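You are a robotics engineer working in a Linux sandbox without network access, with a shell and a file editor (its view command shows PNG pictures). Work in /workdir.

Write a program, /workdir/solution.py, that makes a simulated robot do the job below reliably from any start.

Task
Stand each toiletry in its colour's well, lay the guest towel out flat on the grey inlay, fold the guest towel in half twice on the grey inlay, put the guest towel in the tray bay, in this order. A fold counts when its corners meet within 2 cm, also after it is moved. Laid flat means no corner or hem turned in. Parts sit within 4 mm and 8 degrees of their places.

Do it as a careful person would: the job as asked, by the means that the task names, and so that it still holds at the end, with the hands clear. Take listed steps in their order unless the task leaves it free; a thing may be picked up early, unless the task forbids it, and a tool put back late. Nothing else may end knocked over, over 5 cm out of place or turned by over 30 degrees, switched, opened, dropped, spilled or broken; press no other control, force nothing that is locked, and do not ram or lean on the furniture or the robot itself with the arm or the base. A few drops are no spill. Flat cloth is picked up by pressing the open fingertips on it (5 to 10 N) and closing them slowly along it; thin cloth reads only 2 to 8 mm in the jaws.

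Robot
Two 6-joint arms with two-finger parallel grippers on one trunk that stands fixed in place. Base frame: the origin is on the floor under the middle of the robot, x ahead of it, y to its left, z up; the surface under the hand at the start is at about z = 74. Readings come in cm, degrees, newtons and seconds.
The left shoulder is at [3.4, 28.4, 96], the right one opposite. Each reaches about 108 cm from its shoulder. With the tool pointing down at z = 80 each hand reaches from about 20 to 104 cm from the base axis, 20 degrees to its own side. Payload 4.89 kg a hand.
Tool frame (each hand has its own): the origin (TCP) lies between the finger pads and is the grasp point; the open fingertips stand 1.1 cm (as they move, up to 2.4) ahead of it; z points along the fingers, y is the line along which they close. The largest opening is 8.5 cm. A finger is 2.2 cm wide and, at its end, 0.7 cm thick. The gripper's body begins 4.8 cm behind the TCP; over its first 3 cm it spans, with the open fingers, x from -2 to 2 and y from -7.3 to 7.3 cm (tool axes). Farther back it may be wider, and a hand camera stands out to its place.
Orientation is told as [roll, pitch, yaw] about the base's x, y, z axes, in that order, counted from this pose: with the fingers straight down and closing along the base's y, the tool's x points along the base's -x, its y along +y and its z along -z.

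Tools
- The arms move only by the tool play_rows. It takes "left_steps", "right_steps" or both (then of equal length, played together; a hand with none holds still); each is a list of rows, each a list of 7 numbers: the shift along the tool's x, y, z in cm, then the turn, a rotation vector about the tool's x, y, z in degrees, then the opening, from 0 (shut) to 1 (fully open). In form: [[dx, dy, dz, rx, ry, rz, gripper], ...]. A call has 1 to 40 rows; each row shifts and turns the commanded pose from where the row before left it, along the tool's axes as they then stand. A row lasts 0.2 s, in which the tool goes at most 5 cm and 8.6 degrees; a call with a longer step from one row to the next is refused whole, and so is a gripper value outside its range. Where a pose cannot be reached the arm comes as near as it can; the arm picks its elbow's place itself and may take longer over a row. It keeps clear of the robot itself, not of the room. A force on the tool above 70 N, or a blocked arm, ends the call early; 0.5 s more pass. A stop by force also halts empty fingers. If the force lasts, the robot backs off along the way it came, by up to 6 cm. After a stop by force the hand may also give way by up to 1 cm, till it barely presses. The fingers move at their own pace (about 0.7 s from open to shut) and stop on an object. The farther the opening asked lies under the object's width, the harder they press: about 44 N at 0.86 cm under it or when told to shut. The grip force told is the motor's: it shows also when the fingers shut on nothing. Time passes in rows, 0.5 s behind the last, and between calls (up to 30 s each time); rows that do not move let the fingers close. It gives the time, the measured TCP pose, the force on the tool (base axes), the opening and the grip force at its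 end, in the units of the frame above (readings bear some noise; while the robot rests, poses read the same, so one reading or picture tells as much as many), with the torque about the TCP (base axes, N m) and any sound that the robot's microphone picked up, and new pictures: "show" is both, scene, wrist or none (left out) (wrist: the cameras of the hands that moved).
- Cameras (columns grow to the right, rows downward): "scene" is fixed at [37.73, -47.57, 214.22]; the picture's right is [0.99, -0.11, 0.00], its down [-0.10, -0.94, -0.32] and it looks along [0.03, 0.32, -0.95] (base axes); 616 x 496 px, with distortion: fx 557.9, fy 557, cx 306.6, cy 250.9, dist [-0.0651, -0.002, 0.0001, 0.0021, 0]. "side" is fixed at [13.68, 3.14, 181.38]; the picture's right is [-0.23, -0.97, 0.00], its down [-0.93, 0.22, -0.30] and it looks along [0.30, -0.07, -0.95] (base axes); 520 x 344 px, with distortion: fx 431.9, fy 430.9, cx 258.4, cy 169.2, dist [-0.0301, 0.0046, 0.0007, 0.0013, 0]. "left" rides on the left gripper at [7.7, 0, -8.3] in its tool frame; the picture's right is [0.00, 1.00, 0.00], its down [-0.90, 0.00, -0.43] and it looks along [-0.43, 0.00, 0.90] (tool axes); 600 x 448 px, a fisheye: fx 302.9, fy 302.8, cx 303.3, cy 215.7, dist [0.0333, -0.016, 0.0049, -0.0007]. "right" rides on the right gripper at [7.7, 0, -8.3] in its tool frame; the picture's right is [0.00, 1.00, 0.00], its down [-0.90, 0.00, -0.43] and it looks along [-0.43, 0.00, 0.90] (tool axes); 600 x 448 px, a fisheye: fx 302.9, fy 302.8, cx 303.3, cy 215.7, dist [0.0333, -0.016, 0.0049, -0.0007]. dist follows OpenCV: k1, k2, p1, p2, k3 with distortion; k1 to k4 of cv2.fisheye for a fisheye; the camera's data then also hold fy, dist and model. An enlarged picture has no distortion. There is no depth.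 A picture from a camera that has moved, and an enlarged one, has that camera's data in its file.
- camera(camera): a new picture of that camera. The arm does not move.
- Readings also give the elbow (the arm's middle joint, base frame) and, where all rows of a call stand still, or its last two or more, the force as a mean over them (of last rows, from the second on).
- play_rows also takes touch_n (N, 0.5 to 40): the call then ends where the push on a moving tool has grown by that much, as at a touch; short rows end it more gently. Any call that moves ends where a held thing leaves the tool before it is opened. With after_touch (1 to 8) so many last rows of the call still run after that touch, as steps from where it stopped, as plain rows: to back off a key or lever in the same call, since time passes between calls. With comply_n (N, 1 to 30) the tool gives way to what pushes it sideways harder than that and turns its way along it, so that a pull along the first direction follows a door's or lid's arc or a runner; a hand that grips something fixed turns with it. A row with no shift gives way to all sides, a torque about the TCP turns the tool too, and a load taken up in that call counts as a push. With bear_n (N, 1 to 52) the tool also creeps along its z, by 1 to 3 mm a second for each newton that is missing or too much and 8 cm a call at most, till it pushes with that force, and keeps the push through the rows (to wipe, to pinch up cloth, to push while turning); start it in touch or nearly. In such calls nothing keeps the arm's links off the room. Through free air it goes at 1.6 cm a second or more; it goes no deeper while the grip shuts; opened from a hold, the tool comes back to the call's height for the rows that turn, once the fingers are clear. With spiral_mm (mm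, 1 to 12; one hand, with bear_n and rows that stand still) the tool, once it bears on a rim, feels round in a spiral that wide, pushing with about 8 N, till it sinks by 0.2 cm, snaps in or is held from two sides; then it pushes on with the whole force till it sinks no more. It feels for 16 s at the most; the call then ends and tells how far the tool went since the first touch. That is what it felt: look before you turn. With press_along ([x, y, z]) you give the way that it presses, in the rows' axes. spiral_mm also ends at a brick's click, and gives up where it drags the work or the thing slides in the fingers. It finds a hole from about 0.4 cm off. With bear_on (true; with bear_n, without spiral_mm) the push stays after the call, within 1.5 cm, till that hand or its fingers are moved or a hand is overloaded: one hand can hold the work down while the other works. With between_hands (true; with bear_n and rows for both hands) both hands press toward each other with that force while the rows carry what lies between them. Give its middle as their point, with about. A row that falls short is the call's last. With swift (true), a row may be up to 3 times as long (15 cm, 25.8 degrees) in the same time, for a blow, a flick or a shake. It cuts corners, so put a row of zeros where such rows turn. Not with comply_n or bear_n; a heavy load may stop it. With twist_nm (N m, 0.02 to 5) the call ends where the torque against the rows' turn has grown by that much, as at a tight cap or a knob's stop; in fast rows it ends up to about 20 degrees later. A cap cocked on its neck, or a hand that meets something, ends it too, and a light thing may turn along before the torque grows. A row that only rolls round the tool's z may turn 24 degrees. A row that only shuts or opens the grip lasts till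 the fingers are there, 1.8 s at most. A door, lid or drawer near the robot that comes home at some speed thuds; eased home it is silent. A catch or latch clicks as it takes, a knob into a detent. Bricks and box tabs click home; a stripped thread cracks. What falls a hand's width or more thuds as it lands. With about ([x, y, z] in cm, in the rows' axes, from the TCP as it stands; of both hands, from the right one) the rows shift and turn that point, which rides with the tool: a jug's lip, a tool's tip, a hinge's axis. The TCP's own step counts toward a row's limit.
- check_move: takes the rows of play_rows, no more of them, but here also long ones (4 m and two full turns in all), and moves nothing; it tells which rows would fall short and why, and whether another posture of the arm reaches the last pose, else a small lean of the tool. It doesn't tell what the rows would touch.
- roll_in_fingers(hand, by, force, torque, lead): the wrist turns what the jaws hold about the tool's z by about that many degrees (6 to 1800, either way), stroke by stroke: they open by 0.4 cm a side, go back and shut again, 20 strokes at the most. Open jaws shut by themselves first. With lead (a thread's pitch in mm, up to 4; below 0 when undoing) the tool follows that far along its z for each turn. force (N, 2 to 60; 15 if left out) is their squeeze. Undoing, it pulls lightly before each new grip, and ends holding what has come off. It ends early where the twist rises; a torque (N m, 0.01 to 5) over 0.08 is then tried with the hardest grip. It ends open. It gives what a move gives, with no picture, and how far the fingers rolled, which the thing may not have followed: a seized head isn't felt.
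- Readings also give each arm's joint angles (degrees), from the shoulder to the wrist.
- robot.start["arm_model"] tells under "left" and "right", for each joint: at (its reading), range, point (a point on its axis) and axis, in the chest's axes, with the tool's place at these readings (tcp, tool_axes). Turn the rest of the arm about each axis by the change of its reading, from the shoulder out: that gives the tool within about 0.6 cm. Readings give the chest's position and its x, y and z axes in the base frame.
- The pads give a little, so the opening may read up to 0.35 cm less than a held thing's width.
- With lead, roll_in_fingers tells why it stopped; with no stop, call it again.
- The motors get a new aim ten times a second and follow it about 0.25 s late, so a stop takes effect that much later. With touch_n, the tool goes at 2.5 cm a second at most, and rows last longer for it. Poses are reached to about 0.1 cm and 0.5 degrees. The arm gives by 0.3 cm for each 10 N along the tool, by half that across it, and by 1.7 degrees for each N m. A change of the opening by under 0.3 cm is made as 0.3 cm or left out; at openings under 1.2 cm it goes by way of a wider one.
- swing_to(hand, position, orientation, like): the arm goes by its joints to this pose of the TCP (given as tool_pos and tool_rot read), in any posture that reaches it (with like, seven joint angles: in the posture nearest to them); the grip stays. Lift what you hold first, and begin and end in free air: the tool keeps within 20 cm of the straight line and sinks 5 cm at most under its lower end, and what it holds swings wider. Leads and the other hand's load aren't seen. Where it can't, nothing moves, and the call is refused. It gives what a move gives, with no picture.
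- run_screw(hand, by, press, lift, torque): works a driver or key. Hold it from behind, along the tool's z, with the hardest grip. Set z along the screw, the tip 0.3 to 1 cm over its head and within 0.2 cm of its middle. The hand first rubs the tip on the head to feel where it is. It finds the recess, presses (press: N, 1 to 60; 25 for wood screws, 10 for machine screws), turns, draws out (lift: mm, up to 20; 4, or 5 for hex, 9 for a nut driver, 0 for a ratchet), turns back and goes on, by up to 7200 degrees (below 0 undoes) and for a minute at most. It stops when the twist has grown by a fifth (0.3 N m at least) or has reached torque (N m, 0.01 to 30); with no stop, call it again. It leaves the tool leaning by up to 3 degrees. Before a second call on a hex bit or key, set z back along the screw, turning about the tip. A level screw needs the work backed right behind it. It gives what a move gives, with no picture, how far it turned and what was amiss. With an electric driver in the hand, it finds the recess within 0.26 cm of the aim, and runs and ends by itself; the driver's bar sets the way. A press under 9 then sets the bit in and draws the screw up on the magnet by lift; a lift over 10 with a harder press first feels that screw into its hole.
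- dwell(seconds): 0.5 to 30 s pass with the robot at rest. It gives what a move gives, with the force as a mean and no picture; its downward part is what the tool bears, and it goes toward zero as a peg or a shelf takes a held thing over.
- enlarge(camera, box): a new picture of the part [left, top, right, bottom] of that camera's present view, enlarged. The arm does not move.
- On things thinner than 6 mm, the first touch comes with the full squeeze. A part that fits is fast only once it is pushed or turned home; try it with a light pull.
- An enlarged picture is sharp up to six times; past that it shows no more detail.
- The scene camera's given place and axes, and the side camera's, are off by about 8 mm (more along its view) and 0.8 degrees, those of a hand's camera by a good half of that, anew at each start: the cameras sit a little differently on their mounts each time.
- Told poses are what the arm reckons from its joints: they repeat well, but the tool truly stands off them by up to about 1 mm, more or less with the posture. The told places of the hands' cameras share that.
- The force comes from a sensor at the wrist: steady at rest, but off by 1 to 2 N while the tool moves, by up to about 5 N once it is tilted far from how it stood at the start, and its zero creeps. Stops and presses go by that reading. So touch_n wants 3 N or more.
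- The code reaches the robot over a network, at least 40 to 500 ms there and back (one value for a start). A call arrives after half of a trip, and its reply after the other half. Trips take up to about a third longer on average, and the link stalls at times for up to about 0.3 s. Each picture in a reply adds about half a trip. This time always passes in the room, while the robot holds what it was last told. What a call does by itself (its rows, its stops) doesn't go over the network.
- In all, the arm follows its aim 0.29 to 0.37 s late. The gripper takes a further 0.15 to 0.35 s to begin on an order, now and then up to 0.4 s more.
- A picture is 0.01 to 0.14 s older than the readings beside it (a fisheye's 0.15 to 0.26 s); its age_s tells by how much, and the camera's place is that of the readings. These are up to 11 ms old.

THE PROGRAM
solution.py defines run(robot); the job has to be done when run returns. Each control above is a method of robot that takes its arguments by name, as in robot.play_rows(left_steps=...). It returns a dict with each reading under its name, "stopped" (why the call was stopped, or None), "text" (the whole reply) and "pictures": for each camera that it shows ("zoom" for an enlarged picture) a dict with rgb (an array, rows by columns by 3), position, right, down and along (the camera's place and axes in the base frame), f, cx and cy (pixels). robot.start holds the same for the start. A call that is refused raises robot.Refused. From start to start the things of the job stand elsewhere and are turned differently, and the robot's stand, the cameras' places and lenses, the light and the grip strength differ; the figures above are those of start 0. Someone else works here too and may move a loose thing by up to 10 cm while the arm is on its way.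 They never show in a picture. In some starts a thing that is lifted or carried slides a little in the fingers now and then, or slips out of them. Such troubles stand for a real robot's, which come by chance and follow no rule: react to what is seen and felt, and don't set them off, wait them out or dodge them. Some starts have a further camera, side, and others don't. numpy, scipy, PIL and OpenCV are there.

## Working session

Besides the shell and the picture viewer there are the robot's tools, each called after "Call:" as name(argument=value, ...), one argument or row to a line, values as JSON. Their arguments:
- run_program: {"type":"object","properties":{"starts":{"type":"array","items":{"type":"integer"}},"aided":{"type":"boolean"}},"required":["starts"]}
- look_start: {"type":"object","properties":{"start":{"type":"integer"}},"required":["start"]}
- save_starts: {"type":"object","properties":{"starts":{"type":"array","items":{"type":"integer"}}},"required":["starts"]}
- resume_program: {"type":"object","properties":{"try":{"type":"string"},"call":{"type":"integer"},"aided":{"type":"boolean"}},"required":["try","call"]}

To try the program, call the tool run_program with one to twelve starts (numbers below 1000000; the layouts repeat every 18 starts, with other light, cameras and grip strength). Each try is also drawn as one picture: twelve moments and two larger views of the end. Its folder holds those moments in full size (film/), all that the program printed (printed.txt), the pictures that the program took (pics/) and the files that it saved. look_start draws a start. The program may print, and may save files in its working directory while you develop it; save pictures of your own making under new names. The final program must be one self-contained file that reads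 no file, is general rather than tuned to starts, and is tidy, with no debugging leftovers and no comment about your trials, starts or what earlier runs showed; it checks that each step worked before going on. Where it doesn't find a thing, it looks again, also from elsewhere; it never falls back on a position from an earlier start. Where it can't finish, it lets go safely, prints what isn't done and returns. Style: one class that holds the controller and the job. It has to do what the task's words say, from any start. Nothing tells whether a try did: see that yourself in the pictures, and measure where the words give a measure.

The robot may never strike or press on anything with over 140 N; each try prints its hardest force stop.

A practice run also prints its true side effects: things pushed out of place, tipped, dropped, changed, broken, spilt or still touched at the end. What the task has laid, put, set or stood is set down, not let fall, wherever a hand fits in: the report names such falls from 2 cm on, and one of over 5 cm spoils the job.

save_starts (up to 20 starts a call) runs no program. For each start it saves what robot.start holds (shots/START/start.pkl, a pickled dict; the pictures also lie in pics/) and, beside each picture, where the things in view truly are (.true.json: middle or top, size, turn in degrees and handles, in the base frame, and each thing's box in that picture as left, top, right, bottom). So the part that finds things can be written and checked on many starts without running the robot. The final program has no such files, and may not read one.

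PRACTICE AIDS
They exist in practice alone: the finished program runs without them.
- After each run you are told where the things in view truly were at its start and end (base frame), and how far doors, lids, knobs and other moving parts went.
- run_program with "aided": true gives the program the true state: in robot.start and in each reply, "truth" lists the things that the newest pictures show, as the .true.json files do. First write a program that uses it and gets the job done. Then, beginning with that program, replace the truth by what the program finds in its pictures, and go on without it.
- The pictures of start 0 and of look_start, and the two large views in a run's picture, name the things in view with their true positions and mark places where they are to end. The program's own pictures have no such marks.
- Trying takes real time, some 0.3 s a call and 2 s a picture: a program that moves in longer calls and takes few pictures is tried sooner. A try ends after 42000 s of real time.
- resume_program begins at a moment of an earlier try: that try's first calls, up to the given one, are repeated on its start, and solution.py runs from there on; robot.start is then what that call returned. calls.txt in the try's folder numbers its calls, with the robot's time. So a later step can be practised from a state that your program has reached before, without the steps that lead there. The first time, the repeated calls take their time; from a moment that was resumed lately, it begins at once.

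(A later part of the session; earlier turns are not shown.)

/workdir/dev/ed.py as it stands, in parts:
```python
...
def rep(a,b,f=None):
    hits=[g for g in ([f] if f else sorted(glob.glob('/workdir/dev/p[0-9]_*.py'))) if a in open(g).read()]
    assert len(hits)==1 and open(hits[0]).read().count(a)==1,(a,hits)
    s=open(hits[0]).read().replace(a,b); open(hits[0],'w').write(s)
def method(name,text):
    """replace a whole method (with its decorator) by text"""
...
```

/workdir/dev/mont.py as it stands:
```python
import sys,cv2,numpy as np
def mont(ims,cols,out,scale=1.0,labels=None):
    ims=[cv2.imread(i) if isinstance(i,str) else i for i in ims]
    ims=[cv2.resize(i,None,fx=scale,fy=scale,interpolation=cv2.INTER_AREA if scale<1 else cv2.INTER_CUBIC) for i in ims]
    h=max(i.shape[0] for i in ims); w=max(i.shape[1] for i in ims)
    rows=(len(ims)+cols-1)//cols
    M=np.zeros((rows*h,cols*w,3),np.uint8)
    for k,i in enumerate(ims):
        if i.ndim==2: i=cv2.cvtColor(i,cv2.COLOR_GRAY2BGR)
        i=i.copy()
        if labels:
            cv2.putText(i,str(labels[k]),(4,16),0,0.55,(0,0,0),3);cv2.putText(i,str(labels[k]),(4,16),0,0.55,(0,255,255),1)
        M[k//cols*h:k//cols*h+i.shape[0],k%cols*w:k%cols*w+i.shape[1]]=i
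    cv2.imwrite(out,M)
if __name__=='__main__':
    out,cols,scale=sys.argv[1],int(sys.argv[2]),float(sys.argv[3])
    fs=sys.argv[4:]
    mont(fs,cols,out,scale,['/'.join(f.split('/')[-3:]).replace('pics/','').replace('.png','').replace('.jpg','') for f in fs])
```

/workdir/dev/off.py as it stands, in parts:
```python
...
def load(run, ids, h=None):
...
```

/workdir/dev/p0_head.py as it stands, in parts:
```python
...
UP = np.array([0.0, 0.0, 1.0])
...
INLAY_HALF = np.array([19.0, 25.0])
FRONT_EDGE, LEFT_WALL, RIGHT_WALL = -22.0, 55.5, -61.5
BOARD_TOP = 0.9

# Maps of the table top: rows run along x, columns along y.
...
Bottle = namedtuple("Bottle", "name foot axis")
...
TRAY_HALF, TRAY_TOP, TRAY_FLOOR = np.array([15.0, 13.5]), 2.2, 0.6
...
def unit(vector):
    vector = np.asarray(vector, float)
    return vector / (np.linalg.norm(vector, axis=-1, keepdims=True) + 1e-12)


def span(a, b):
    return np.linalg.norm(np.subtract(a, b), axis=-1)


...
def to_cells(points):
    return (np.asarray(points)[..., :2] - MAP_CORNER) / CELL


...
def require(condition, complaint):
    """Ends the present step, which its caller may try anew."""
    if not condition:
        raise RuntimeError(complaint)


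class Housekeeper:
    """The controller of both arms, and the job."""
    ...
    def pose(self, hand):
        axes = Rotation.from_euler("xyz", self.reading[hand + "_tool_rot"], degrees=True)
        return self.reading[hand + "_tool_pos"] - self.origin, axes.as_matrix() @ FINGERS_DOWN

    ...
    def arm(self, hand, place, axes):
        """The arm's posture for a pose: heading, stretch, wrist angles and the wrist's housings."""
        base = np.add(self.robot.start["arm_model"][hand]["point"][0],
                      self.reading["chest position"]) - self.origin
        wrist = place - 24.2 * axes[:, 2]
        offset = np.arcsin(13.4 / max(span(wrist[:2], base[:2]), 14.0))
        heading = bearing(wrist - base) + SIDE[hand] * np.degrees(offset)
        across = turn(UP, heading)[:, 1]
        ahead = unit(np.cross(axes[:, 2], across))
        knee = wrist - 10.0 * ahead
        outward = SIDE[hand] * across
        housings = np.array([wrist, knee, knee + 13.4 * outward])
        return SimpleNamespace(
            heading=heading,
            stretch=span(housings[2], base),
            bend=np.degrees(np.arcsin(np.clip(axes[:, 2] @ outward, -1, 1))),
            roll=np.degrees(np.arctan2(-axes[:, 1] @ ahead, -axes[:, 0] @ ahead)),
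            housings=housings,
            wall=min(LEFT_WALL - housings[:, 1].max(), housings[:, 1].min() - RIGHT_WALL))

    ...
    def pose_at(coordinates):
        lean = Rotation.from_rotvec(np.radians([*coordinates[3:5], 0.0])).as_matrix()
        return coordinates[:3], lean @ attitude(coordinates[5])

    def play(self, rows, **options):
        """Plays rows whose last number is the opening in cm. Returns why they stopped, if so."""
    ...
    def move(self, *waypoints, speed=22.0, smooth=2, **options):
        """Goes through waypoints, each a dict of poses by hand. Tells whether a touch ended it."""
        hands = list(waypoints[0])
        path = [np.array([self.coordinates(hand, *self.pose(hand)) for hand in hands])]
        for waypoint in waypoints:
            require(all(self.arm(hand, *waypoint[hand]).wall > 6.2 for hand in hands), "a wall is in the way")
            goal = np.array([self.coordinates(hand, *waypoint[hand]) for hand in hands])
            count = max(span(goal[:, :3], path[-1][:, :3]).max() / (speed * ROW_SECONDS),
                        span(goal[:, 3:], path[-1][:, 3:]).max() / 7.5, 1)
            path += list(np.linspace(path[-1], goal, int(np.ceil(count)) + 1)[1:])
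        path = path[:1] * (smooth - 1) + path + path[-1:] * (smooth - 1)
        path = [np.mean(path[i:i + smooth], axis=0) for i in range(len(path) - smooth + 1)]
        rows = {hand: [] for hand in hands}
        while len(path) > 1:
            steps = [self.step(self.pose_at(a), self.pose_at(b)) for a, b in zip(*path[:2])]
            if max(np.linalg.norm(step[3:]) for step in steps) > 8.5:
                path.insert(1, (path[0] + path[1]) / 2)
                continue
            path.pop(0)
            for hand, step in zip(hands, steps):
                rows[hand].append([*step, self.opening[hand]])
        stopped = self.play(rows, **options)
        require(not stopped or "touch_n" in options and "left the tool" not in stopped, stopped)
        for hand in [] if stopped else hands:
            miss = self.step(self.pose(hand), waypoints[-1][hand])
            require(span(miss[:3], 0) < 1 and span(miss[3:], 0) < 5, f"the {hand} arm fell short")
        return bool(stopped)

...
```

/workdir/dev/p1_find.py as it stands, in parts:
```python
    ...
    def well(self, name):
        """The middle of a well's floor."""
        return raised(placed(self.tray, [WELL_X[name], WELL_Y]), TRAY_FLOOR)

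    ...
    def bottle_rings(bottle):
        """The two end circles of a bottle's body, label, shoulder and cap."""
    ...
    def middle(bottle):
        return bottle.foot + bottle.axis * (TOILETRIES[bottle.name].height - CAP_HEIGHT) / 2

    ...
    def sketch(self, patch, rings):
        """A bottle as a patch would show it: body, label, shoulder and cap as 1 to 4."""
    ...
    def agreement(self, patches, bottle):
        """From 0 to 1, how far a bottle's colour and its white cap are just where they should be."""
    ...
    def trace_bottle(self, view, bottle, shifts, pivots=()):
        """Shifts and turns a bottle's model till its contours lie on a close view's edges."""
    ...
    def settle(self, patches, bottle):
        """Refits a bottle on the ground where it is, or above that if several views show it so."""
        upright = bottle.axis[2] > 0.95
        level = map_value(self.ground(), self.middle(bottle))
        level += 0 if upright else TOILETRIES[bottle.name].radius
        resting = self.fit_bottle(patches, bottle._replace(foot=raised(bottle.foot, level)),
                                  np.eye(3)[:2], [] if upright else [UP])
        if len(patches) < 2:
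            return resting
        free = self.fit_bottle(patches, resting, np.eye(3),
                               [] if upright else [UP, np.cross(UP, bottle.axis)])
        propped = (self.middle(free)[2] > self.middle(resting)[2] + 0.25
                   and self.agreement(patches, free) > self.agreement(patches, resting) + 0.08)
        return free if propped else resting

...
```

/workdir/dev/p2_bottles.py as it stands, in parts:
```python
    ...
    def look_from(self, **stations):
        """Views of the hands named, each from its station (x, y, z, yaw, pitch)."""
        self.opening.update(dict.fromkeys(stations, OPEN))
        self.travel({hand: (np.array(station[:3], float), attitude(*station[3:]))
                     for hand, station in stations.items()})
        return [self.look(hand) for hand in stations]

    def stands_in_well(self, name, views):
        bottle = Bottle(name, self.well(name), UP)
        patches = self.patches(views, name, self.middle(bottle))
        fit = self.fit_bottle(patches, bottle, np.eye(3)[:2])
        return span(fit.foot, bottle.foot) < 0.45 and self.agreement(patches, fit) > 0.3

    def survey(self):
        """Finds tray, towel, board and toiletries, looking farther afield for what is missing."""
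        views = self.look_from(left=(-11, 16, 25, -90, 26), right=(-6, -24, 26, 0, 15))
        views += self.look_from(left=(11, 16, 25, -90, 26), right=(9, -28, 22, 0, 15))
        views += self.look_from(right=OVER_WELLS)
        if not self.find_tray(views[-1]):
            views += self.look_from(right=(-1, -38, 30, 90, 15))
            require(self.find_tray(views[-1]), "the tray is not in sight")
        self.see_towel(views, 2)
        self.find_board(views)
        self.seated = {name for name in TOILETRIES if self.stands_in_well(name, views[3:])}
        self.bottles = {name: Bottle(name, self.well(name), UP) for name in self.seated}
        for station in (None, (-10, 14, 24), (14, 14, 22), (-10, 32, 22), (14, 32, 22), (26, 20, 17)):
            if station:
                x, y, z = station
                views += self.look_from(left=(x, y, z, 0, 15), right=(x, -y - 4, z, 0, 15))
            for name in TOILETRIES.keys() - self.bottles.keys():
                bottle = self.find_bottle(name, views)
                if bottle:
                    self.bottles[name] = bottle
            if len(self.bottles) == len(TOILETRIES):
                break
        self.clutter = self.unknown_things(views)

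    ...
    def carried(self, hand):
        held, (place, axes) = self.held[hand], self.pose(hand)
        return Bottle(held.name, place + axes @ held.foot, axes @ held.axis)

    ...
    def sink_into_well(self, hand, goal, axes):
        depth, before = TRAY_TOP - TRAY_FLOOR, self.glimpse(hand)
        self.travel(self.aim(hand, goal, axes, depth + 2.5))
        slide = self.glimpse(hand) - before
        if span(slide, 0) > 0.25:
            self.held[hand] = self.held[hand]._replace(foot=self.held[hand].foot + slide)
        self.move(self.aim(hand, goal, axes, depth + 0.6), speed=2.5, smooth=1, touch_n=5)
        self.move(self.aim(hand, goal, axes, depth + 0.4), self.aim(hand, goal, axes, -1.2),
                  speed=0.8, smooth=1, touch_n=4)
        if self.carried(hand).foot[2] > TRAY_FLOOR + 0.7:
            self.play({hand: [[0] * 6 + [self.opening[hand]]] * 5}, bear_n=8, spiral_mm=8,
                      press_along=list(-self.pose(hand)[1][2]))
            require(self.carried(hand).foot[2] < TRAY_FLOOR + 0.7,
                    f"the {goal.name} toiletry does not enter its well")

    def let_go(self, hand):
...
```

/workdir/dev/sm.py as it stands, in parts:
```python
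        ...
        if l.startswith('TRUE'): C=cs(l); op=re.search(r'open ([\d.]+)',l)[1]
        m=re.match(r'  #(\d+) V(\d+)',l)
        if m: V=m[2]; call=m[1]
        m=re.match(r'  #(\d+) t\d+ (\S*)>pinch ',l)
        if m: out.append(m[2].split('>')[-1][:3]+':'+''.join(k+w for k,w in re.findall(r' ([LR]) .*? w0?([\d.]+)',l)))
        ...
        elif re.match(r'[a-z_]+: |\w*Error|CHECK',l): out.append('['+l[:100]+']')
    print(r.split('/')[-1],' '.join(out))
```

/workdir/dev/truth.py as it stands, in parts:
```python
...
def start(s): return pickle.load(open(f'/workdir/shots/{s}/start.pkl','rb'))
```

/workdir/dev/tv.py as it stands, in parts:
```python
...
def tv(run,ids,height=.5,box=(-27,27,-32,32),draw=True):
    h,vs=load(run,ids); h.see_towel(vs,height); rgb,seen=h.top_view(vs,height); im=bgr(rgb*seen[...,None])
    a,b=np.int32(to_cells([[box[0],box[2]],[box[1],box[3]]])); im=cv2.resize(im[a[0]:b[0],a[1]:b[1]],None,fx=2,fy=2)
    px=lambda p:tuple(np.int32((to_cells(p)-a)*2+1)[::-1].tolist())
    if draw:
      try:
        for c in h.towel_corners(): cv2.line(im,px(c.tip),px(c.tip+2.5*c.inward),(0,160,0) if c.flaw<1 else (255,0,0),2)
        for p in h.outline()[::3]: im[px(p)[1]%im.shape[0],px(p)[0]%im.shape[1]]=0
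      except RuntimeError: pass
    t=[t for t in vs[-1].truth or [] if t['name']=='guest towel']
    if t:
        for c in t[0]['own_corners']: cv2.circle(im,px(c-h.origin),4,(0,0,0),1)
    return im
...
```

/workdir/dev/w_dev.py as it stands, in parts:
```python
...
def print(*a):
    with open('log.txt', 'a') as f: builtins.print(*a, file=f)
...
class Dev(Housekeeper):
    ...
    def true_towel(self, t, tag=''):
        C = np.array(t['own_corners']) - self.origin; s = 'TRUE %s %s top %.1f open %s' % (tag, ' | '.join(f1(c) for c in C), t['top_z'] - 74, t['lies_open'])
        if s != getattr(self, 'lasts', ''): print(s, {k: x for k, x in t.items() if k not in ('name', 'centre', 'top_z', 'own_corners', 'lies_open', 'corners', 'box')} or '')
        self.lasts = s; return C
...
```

```bash
cd /workdir/dev; cat ed.py; cat > e1.py <<'E'
from ed import *
method('p2_bottles.py','stands_in_well','''    def stands_in_well(self, name, views):
        """Whether a bottle's contours, colour and white cap show at its well, last from above."""
        bottle = self.trace_bottle(views[-1], Bottle(name, self.well(name), UP), np.eye(3)[:2])
        patches = self.patches(views, name, self.middle(bottle))
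        if not patches or span(bottle.foot, self.well(name)) > 0.6:
            return False
        cap = self.sketch(patches[-1], self.bottle_rings(bottle)) == 4
        return patches[-1].white[cap].mean() > 0.25 and self.agreement(patches, bottle) > 0.12
''')
rep('p2_bottles.py','''        for station in (None, (-10, 14, 24), (14, 14, 22), (-10, 32, 22), (14, 32, 22), (26, 20, 17)):
            if station:
                x, y, z = station
                views += self.look_from(left=(x, y, z, 0, 15), right=(x, -y - 4, z, 0, 15))
''','''        for station in (None, (-10, 14, 15), (12, 14, 15), (-10, 32, 15), (12, 32, 10), (20, 18, -5)):
            if station:
                x, y, pitch = station
                views += self.look_from(left=(x, y, 22, 0, pitch), right=(x, -y - 4, 22, 0, pitch))
''')
rep('p2_bottles.py','''        if self.carried(hand).foot[2] > TRAY_FLOOR + 0.7:
            self.play({hand: [[0] * 6 + [self.opening[hand]]] * 5}, bear_n=8, spiral_mm=8,
                      press_along=list(-self.pose(hand)[1][2]))
            require(self.carried(hand).foot[2] < TRAY_FLOOR + 0.7,
                    f"the {goal.name} toiletry does not enter its well")
''','''        for search in ({}, {"spiral_mm": 3}, {"spiral_mm": 8}):
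            if self.carried(hand).foot[2] > TRAY_FLOOR + 0.7:
                self.play({hand: [[0] * 6 + [self.opening[hand]]] * 10}, bear_n=7,
                          press_along=list(-self.pose(hand)[1][2]), **search)
        require(self.carried(hand).foot[2] < TRAY_FLOOR + 0.9,
                f"the {goal.name} toiletry does not enter its well")
''')
rep('p1_find.py','''        propped = (self.middle(free)[2] > self.middle(resting)[2] + 0.25
''','''        propped = (0.25 < self.middle(free)[2] - self.middle(resting)[2] < 5
''')
rep('p0_head.py','''FRONT_EDGE, LEFT_WALL, RIGHT_WALL = -22.0, 55.5, -61.5
''','''FRONT_EDGE, LEFT_WALL, RIGHT_WALL = -22.0, 55.5, -61.5
SILL_X, SILL_Z = 24.0, 55.0
''')
rep('p0_head.py','''        housings = np.array([wrist, knee, knee + 13.4 * outward])
''','''        housings = np.array([wrist, knee, knee + 13.4 * outward])
        x, y, z = housings.T
''')
rep('p0_head.py','''            wall=min(LEFT_WALL - housings[:, 1].max(), housings[:, 1].min() - RIGHT_WALL))''','''            wall=np.min([LEFT_WALL - y, y - RIGHT_WALL, np.maximum(SILL_X - x, SILL_Z - z)]))''')
E
python3 e1.py; python3 - <<'E'
import re
s=open('/workdir/dev/sm.py').read()
s=s.replace("    print(r.split('/')[-1],' '.join(out))","    out=[o for i,o in enumerate(out) if o not in out[max(i-1,0):i]]\n    print(r.split('/')[-1],' '.join(out).replace(' has no good hold of the towel',' lost').replace('the ',''))")
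open('/workdir/dev/sm.py','w').write(s)
E
python3 sm.py 032_0 032_1 032_3 032_6 032_7
```

```text
import glob
def rep(a,b,f=None):
    hits=[g for g in ([f] if f else sorted(glob.glob('/workdir/dev/p[0-9]_*.py'))) if a in open(g).read()]
    assert len(hits)==1 and open(hits[0]).read().count(a)==1,(a,hits)
    s=open(hits[0]).read().replace(a,b); open(hits[0],'w').write(s)
def method(name,text):
    """replace a whole method (with its decorator) by text"""
    import re
    for g in sorted(glob.glob('/workdir/dev/p[0-9]_*.py')):
        s=open(g).read()
        m=re.search(r'^(    @staticmethod\n)?    def %s\(.*?(?=^\n    (def |@|# ---)|\Z)'%name,s,re.S|re.M)
        if m:
            text=text.lstrip('\n'); open(g,'w').write(s[:m.start()]+text+s[m.end()+(0 if text else 1):]); return
    raise KeyError(name)
032_start0 
  #249 V71 F 15.6,14.0,27.2,13.0 out 6.6 in 2.6 open 0.27 | unf:L.32 unf:R.72 unf:L.40 
  #299 V75 F 24.3,39.7,29.2,44.4 out 2.4 in 3.2 open 0.88 z1.0 mid -0.8,-3.7 | unf:R.00 [lay_out: right hand lost] 
  #307 V77 F 28.7,39.6,27.9,43.3 out 1.4 in 2.8 open 0.89 z1.2 mid -0.8,-2.8 | unf:L.72 unf:R.23 [lay_out: towel was not held by opposite corners] 
  #343 V80 F 16.0,45.4,0.0,50.5 out 7.7 in 1.9 open 0.41 | unf:L.88 unf:R.40 [lay_out: towel was not held by opposite corners] 
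  #377 V83 F 14.9,46.3,0.0,50.9 out 8.2 in 0.4 open 0.38 | unf:R.32 [lay_out: stopped in row 15 (right hand): held thing left tool; commanded pose is now the] 
  #386 V85 F 9.5,33.6,0.0,33.9 out 5.5 in 0.2 open 0.26 | [AssertionError]
032_start1 
  #228 V69 F 29.2,0.0,29.2,0.0 out 11.6 in 0.2 open 0.26 | unf:L.43 [lay_out: stopped in row 4 (left hand): held thing left tool; commanded pose is now m] 
  #237 V71 F 28.5,0.0,28.5,0.0 out 11.7 in 0.0 open 0.26 | unf:L.56 [lay_out: stopped in row 12 (left hand): held thing left tool; commanded pose is now ] 
  #246 V73 F 27.9,10.7,28.8,0.0 out 9.4 in 0.6 open 0.3 | unf:L.63 unf:R.00 [lay_out: right hand lost] 
  #265 V76 F 0.0,31.1,23.0,30.6 out 4.2 in 0.3 open 0.37 | unf:L.89 [lay_out: towel does not trail out] [move: left arm fell short] 
  #283 V79 F 0.0,27.6,14.8,22.2 out 9.8 in 2.0 top: -1.9,2.6 1.9,-1.7 | unf:L.96 [lay_out: towel does not trail out] [move: left arm fell short] 
  #301 V82 F 12.7,19.2,22.3,18.0 out 4.6 in 4.4 open 0.23 | [AssertionError]
032_start3 [advance_a_toiletry: green toiletry is not where it was] 
  #248 V76 F 24.9,14.2,20.2,10.8 out 4.1 in 0.4 open 0.27 | unf:L.68 unf:R.41 unf:L.51 
  #298 V80 F 28.1,44.2,28.9,44.9 out 1.4 in 0.8 open 0.99 z0.7 mid -0.9,-1.3 | lay:L.41R.44 
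  #317 V82 F 28.9,44.3,28.3,45.2 out 1.0 in 0.6 open 1.0 z1.0 mid -2.2,0.2 | lay:L.51R.41 
  #336 V84 T 29.0,44.4,28.8,44.8 out 0.6 in 0.6 open 1.0 z1.2 mid -1.3,-0.4 | 
  #339 V86 F 29.0,44.5,28.4,44.7 out 0.8 in 0.6 open 1.0 z1.2 mid -1.3,-0.4 | [RuntimeError: towel does not lie square on inlay]
032_start6 [advance_a_toiletry: stopped in row 18 (left hand): held thing left tool; commanded pose ] 
  #235 V74 F 25.2,13.7,20.8,9.1 out 4.1 in 0.3 open 0.26 | unf:L.41 unf:R.78 unf:L.44 
  #293 V78 F 28.6,43.8,29.3,44.6 out 1.4 in 1.0 open 0.98 z0.7 mid -0.4,-2.9 | unf:R.33 [lay_out: stopped in row 20 (right hand): held thing left tool; commanded pose is now the] 
  #302 V80 F 23.9,27.1,22.0,6.4 out 4.4 in 1.0 open 0.32 | unf:L.85 unf:R.52 [lay_out: towel was not held by opposite corners] 
  #346 V83 F 0.0,43.0,33.2,43.6 out 11.1 in 0.8 open 0.64 | unf:L.85 unf:R.41 unf:L.70 
  #398 V87 T 29.1,44.5,29.2,44.6 out 1.0 in 0.4 open 1.0 z0.9 mid -2.0,-1.3 | 
  #401 V89 T 29.1,44.5,29.3,44.6 out 0.8 in 0.4 open 1.0 z0.9 mid -2.0,-1.3 | tak:L.30R.41 [move: left arm fell short] [RuntimeError: left arm fell short]
032_start7 
  #253 V71 F 18.1,8.8,27.3,14.1 out 7.0 in 2.8 open 0.26 | unf:L.59 unf:R.72 unf:L.32 
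  #301 V75 F 27.7,42.2,29.0,44.8 out 2.0 in 1.2 open 0.97 z1.0 mid -1.1,-3.4 | unf:R.00 [lay_out: right hand lost] 
  #309 V77 F 29.0,43.4,28.0,43.4 out 0.8 in 0.6 open 0.95 z0.9 mid -1.8,-2.9 | unf:L.68 unf:R.68 unf:L.36 
  #361 V81 T 28.8,44.0,29.4,45.1 out 1.0 in 0.8 open 1.0 z0.9 mid -2.0,-1.2 | 
  #364 V83 T 28.9,43.9,29.2,45.2 out 1.0 in 0.8 open 1.0 z0.9 mid -2.0,-1.2 | tak:L.00R.36 [pinch: left hand lost] 
  #371 V85 F 28.2,43.1,28.9,43.2 out 1.2 in 0.4 open 0.97 z0.8 mid -2.0,-0.9 | [RuntimeError: towel does not lie square on inlay]Traceback (most recent call last):
  File "/workdir/dev/e1.py", line 2, in <module>
    method('p2_bottles.py','stands_in_well','''    def stands_in_well(self, name, views):
    ~~~~~~^^^^^^^^^^^^^^^^^^^^^^^^^^^^^^^^^^^^^^^^^^^^^^^^^^^^^^^^^^^^^^^^^^^^^^^^^^^^^^^
            """Whether a bottle's contours, colour and white cap show at its well, last from above."""
            ^^^^^^^^^^^^^^^^^^^^^^^^^^^^^^^^^^^^^^^^^^^^^^^^^^^^^^^^^^^^^^^^^^^^^^^^^^^^^^^^^^^^^^^^^^
    ...<5 lines>...
            return patches[-1].white[cap].mean() > 0.25 and self.agreement(patches, bottle) > 0.12
            ^^^^^^^^^^^^^^^^^^^^^^^^^^^^^^^^^^^^^^^^^^^^^^^^^^^^^^^^^^^^^^^^^^^^^^^^^^^^^^^^^^^^^^
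    ''')
    ^^^^
TypeError: method() takes 2 positional arguments but 3 were given
```

```bash
cd /workdir/dev; sed -i "s/^method('p[0-9]_[a-z]*.py',/method(/; s/^rep('p[0-9]_[a-z]*.py',/rep(/" e1.py; python3 e1.py; python3 tv.py 4 0.62 032_0:74,75 032_0:76,77 032_3:79,80 032_3:81,82 032_3:85,86 032_6:77,78 032_7:74,75 032_7:84,85; grep -A3 "^TIPS" /workdir/runs/032_start6/log.txt | tail -5 | cut -c1-330
```

```text
--
TIPS -16.1,18.8,1.6 10.5,18.4,1.6
  #408 t1095 fold>release>grip L -16.1,18.8,4.0/-0,-0,-1 F-0,1,0 w2.48/0 R 10.4,18.3,4.0/2,-3,-1 F1,0,1 w2.55/0 
  #409 t1097 fold_and_stow>fold>release L -16.1,22.3,8.3/0,-0,-1 F0,0,-0 w2.48/0 R 10.2,21.4,7.7/2,-3,-1 F0,1,-0 w2.55/0  right hand out of reach, approached as far as the arm can: row 5 (row 5: joint 3 at its end (1 is at the shoulder); short by 0.7 cm and 0.0 degrees)
move: the left arm fell short
```

View /workdir/view/a.jpg

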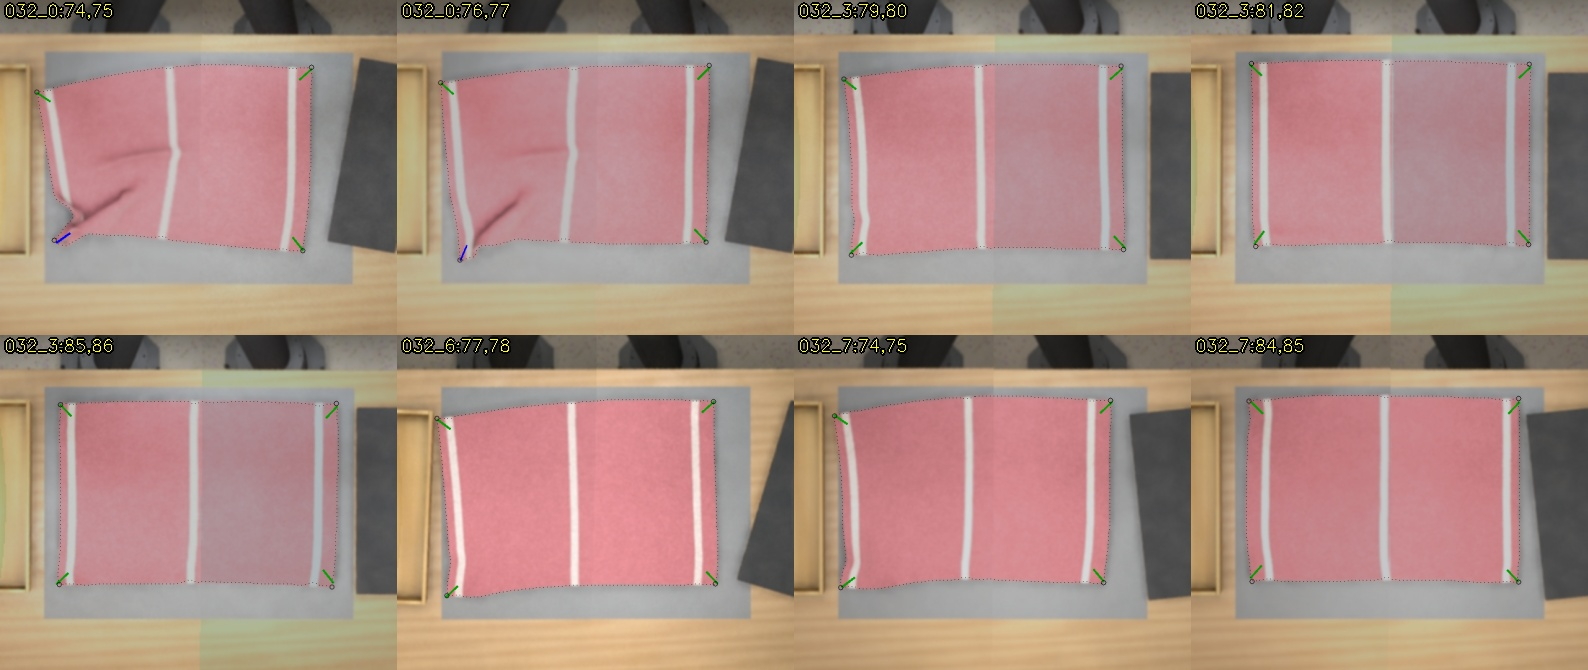

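```bash
cd /workdir/dev; cat > gv.py <<'E'
"""gv.py cols scale size RUN[_start] [filter]: each cloth pinch drawn on the top view before it"""
from tv import *
import re
ims=[];lab=[];R=float(sys.argv[3]); flt=sys.argv[5] if len(sys.argv)>5 else ''
for a in sys.argv[4].split(','):
  for r in sorted(glob.glob('/workdir/runs/'+a.replace('_','_start')+('' if '_' in a else '_*')),key=lambda s:int(s.split('start')[-1])):
    L=open(r+'/log.txt').read().splitlines(); V=[]; fresh=True
    for i,l in enumerate(L):
        m=re.match(r'  #(\d+) V(\d+)',l)
        if m: V=([] if fresh else V)+[int(m[2])]; fresh=False
        elif re.match(r'  #\d+ t',l): fresh=True
        m=re.match(r'  #(\d+) t\d+ (\S*)>pinch ',l)
        if m:
            pat=r' ([LR]) (\S+?)/(\S+) F\S+ w([\d.]+)'
            nxt=next((x for x in L[i+1:] if re.match(r'  #\d+ t\d+ \S*>pinch |SQUARED|[a-z_]+: ',x)),'')
            res='' if nxt[:3] in('  #','SQU','') else ' DROP' if 'left the tool' in nxt else ' '+nxt[-12:]
            t='%s #%s %s%d %s%s'%(r.split('start')[-1],m[1],m[2].split('>')[-1][:3],len(V),','.join(k[3][1:] if k[3][0]=='0' else k[3] for k in re.findall(pat,l)),res)
            if not re.search(flt,t): continue
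            for hand,p,o,w in re.findall(pat,L[i-1]):
                place,axes=Housekeeper.pose_at(np.array([float(x) for x in (p+','+o).split(',')])); w=float(w); c=place+2.4*axes[:,2]
                box=np.clip([c[0]-R,c[0]+R,c[1]-R,c[1]+R],[-30,-30+2*R,-64,0-64],99); im=cv2.resize(tv(r,V,1.0 if len(V)==2 else .5,box),None,fx=2,fy=2); a0=np.int32(to_cells([box[0],box[2]]))
                for s in (1,-1):
                    q=c+np.array([[x,s*y,0] for x,y in((-1.1,w/2),(1.1,w/2),(1.1,w/2+.7),(-1.1,w/2+.7))])@axes.T
                    cv2.polylines(im,[np.int32((to_cells(q)-a0)*4+2)[:,::-1].copy()],True,(0,0,0),2)
                ims.append(cv2.resize(im,(int(R*40),)*2)); lab.append(t)
mont(ims,int(sys.argv[1]),'/workdir/view/a.jpg',float(sys.argv[2]),lab)
E
python3 gv.py 6 0.62 10 032 'unf2'
```

```text
(no output)
```

View /workdir/view/a.jpg

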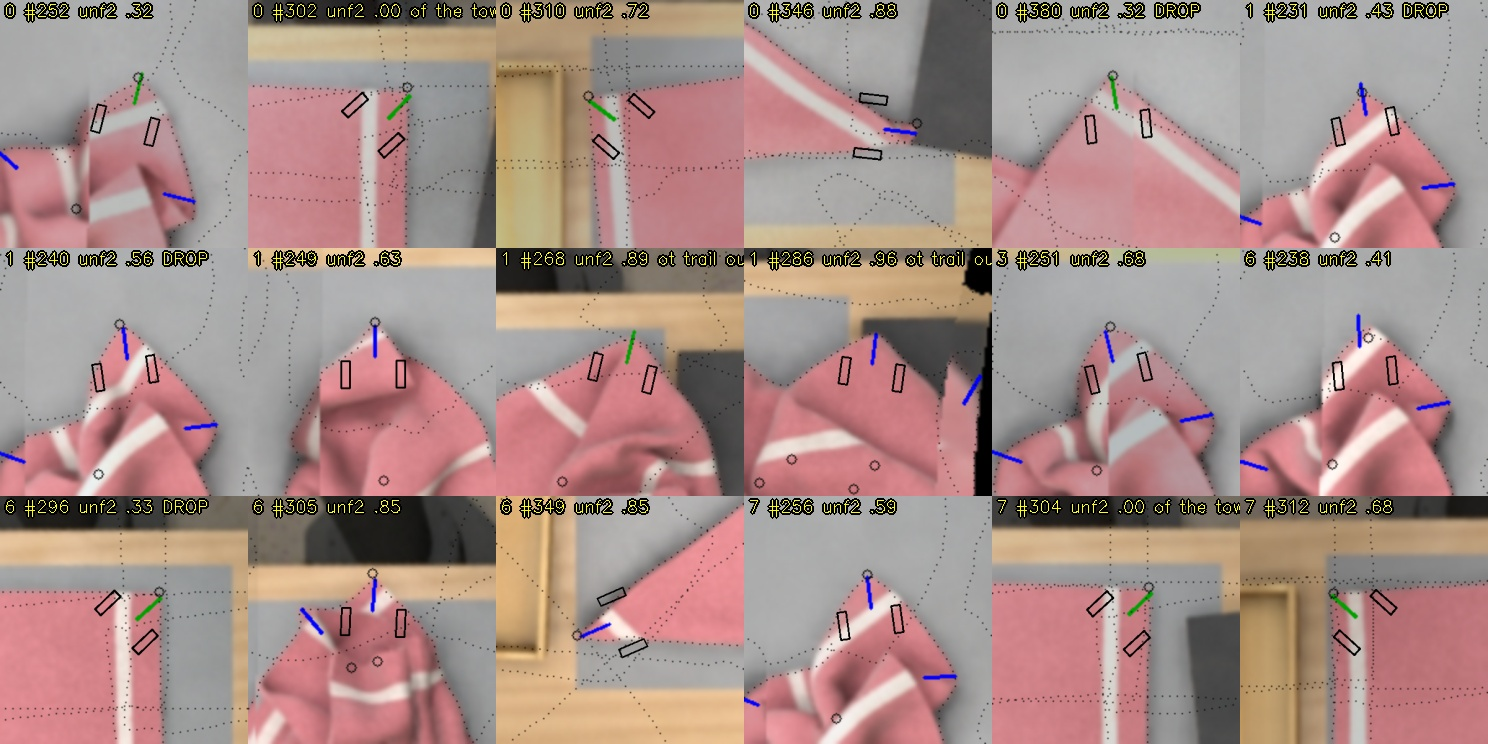

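```bash
cd /workdir/dev; cat mk.sh; ls /workdir/runs | sed 's/_start/:/' | tr '\n' ' ' | cut -c1-900
```

```text
#!/bin/bash
# mk.sh X [RUN CALL]: RUN = folder whose calibration is embedded for resume_program
cd /workdir; cat dev/p[0-9]_*.py dev/w_dev.py dev/w_$1.py > solution.py
python3 - "$2" "$3" <<'PY' >> solution.py
import sys,pickle,glob,base64
if sys.argv[1]:
    d=pickle.load(open(sorted(glob.glob('/workdir/runs/%s/v*.pkl'%sys.argv[1]))[-1],'rb'))
    d={k:d[k] for k in ('origin','mount','grey','state','arm','board') if k in d}; d['call']=int(sys.argv[2])
    print('STATE =',base64.b64encode(pickle.dumps(d)))
else: print('STATE = None')
PY
python3 -c "import solution"; date
002:0 003:7 004:7 005:7 006:16 006:2 007:15 007:16 007:2 007:6 008:15 008:16 008:2 008:6 008:7 008:8 010:1 010:10 010:11 010:13 010:15 010:17 010:3 010:4 010:5 010:6 010:8 010:9 011:11 011:13 011:15 011:3 011:5 012:5 013:12 013:14 013:5 014:12 015:12 016:12 017:12 018:12 019:12 020:12 021:12 022:12 023:12 024:12 025:12 026:12 027:12 028:12 029:12 030:12 031:12 032:0 032:1 032:2 032:3 032:4 032:6 032:7 032:8 
```

```bash
cd /workdir/dev; cat > t_heaps.py <<'E'
from tv import *
import re
ims=[];lab=[];seen=set()
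for r in sorted(glob.glob('/workdir/runs/0*'),reverse=True):
    s=int(re.search(r'start(\d+)',r)[1])
    if s%18 in seen or not os.path.exists(r+'/v013.pkl'): continue
    if not re.search(r'V9 left .*survey',open(r+'/log.txt').read()): continue
    seen.add(s%18); ims.append(tv(r,[9,10,11,12],1.5,(-20,20,-16,24))); lab.append(str(s))
mont(ims,6,'/workdir/view/a.jpg',.62,lab)
E
sed -i 's/for p in h.outline()\[::3\]: im\[px(p)\[1\]%im.shape\[0\],px(p)\[0\]%im.shape\[1\]\]=0/for p in h.outline()[::3]: cv2.circle(im,px(p),0,(0,0,0))/' tv.py; python3 t_heaps.py
```

```text
Traceback (most recent call last):
  File "/workdir/dev/t_heaps.py", line 7, in <module>
    if not re.search(r'V9 left .*survey',open(r+'/log.txt').read()): continue
                                         ~~~~^^^^^^^^^^^^^^
FileNotFoundError: [Errno 2] No such file or directory: '/workdir/runs/010_start9/log.txt'
```

View /workdir/view/a.jpg

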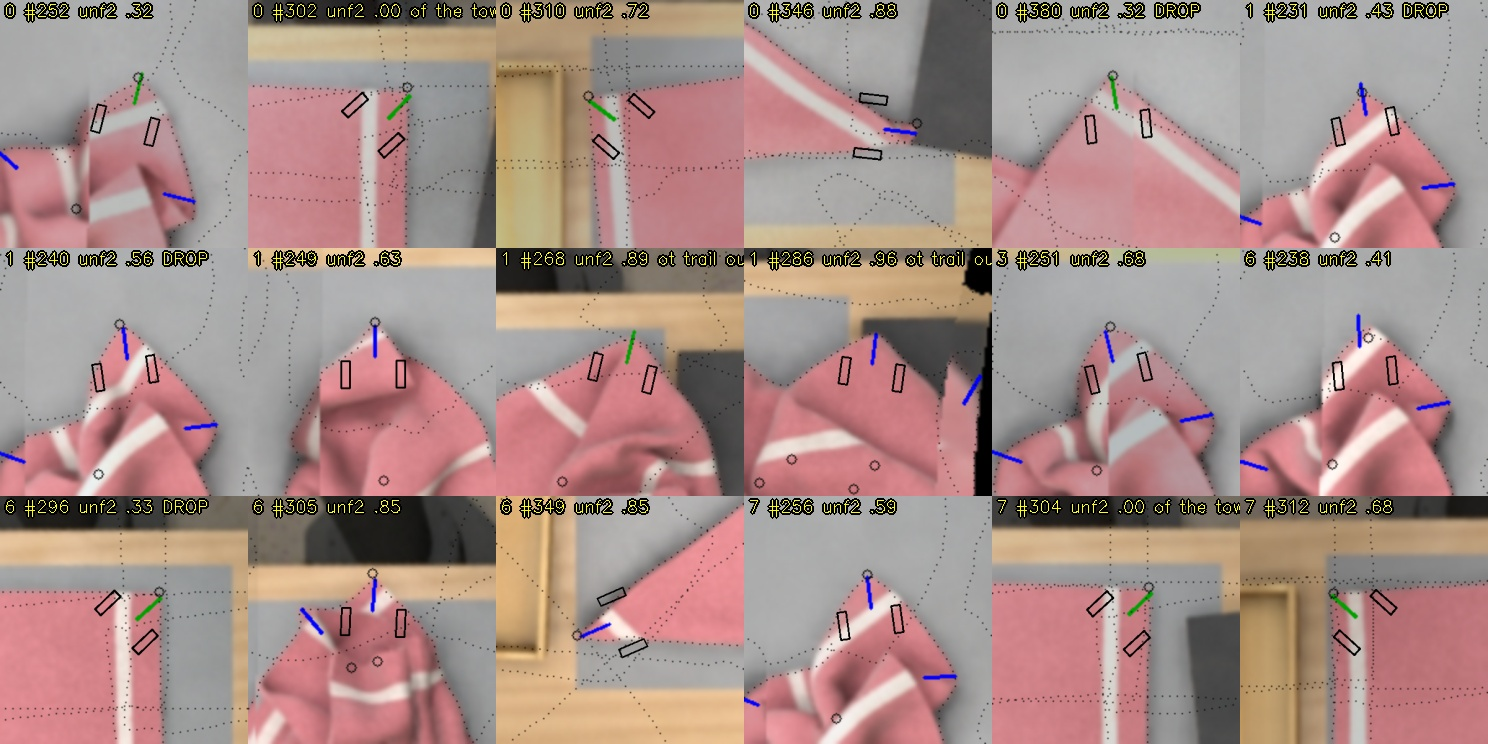

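```bash
cd /workdir; python3 - <<'E'
import json,glob,numpy as np
for s in range(0,38,1):
    t=None
    for f in glob.glob(f'shots/{s}/pics/*.true.json'):
        d=json.load(open(f)); d=d if isinstance(d,list) else d.get('things',d)
        for x in d:
            if x['name']=='guest towel': t=x
    if not t or s>19: continue
    C=np.array(t['own_corners']); D=np.linalg.norm(C[:,None]-C,axis=-1)
    print(s,np.round(D[np.triu_indices(4,1)]).astype(int),np.round(np.degrees(np.arctan2(*(C[0]-C[3])[1::-1]))),np.round(C[:,2]-74,1),end=' ; ' if s%2==0 else '\n')
E
```

```text
0 [15 14 12 11 26 26] -25.0 [0.3 0.3 0.3 0.3] ; 1 [15 14 12 13 26 25] -11.0 [0.3 0.3 0.3 0.3]
2 [15 16 12 13 26 28] -6.0 [0.3 0.3 0.3 0.3] ; 3 [15 14 12 11 25 26] -5.0 [0.3 0.3 0.3 0.3]
4 [15 16 12 14 26 27] -5.0 [0.3 0.3 0.3 0.3] ; 5 [15 16 12 13 26 27] -4.0 [0.3 0.3 0.3 0.3]
6 [15 16 11 14 25 26] -16.0 [0.3 0.3 0.3 0.3] ; 7 [15 16 12 14 26 28] -12.0 [0.3 0.3 0.3 0.3]
8 [15 14 12 11 26 25] 0.0 [0.3 0.3 0.3 0.3] ; 9 [15 16 12 14 26 27] -7.0 [0.4 0.3 0.3 0.3]
10 [15 14 12 13 26 24] -0.0 [0.3 0.3 0.3 0.3] ; 11 [15 13 12 12 26 25] -12.0 [0.3 0.3 0.3 0.3]
12 [14 16 12 13 26 28] -7.0 [0.3 0.3 0.3 0.3] ; 13 [15 16 12 13 26 27] -6.0 [0.3 0.3 0.3 0.3]
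14 [15 14 12 11 26 25] 0.0 [0.3 0.3 0.3 0.3] ; 15 [15 14 12 11 26 25] -2.0 [0.3 0.3 0.3 0.3]
16 [15 16 12 13 26 27] -6.0 [0.3 0.3 0.3 0.3] ; 17 [15 17 11 14 25 28] -18.0 [0.3 0.3 0.3 0.3]
18 [15 14 12 11 26 26] -25.0 [0.3 0.3 0.3 0.3] ; 19 [15 14 12 13 26 25] -11.0 [0.3 0.3 0.3 0.3]
```

```bash
cd /workdir/dev; python3 - <<'E'
from off import *
best=[]
for f in glob.glob('/workdir/runs/032_start[0167]/v*.pkl')+glob.glob('/workdir/runs/03[01]_start12/v*.pkl'):
    d=pickle.load(open(f,'rb')); t=[t for t in d['truth'] or [] if t['name']=='guest towel']
    if not t or t[0]['lies_open']>.35: continue
    v=np.array(t[0]['centre'])-d['pic']['position']
    if unit(v)@d['pic']['along']>.85: best.append((span(v,0),f))
best.sort(); print(best[:3])
im=cv2.imdecode(pickle.load(open(best[0][1],'rb'))['png'],1)[...,::-1]
im2=cv2.imdecode(pickle.load(open('/workdir/runs/032_start6/v091.pkl','rb'))['png'],1)[...,::-1]
mont([np.ascontiguousarray(im),cv2.resize(im2[110:334,150:450],None,fx=2,fy=2)],2,'/workdir/view/a.jpg',1.2)
E
```

```text
[(np.float64(29.683059141537274), '/workdir/runs/032_start0/v016.pkl'), (np.float64(30.675263650048713), '/workdir/runs/032_start0/v043.pkl'), (np.float64(30.89438783986502), '/workdir/runs/032_start6/v056.pkl')]
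```

View /workdir/view/a.jpg

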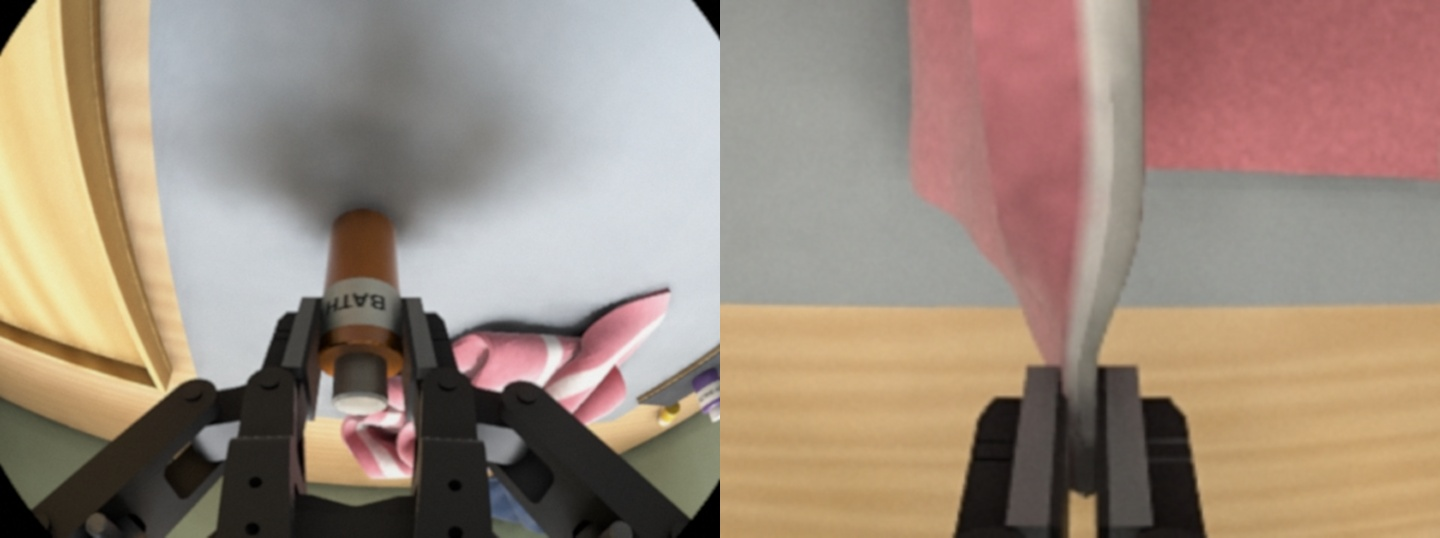

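```bash
cd /workdir/dev; python3 gv.py 6 0.62 10 032 'unf1|tak' && echo ok
```

```text
ok
```

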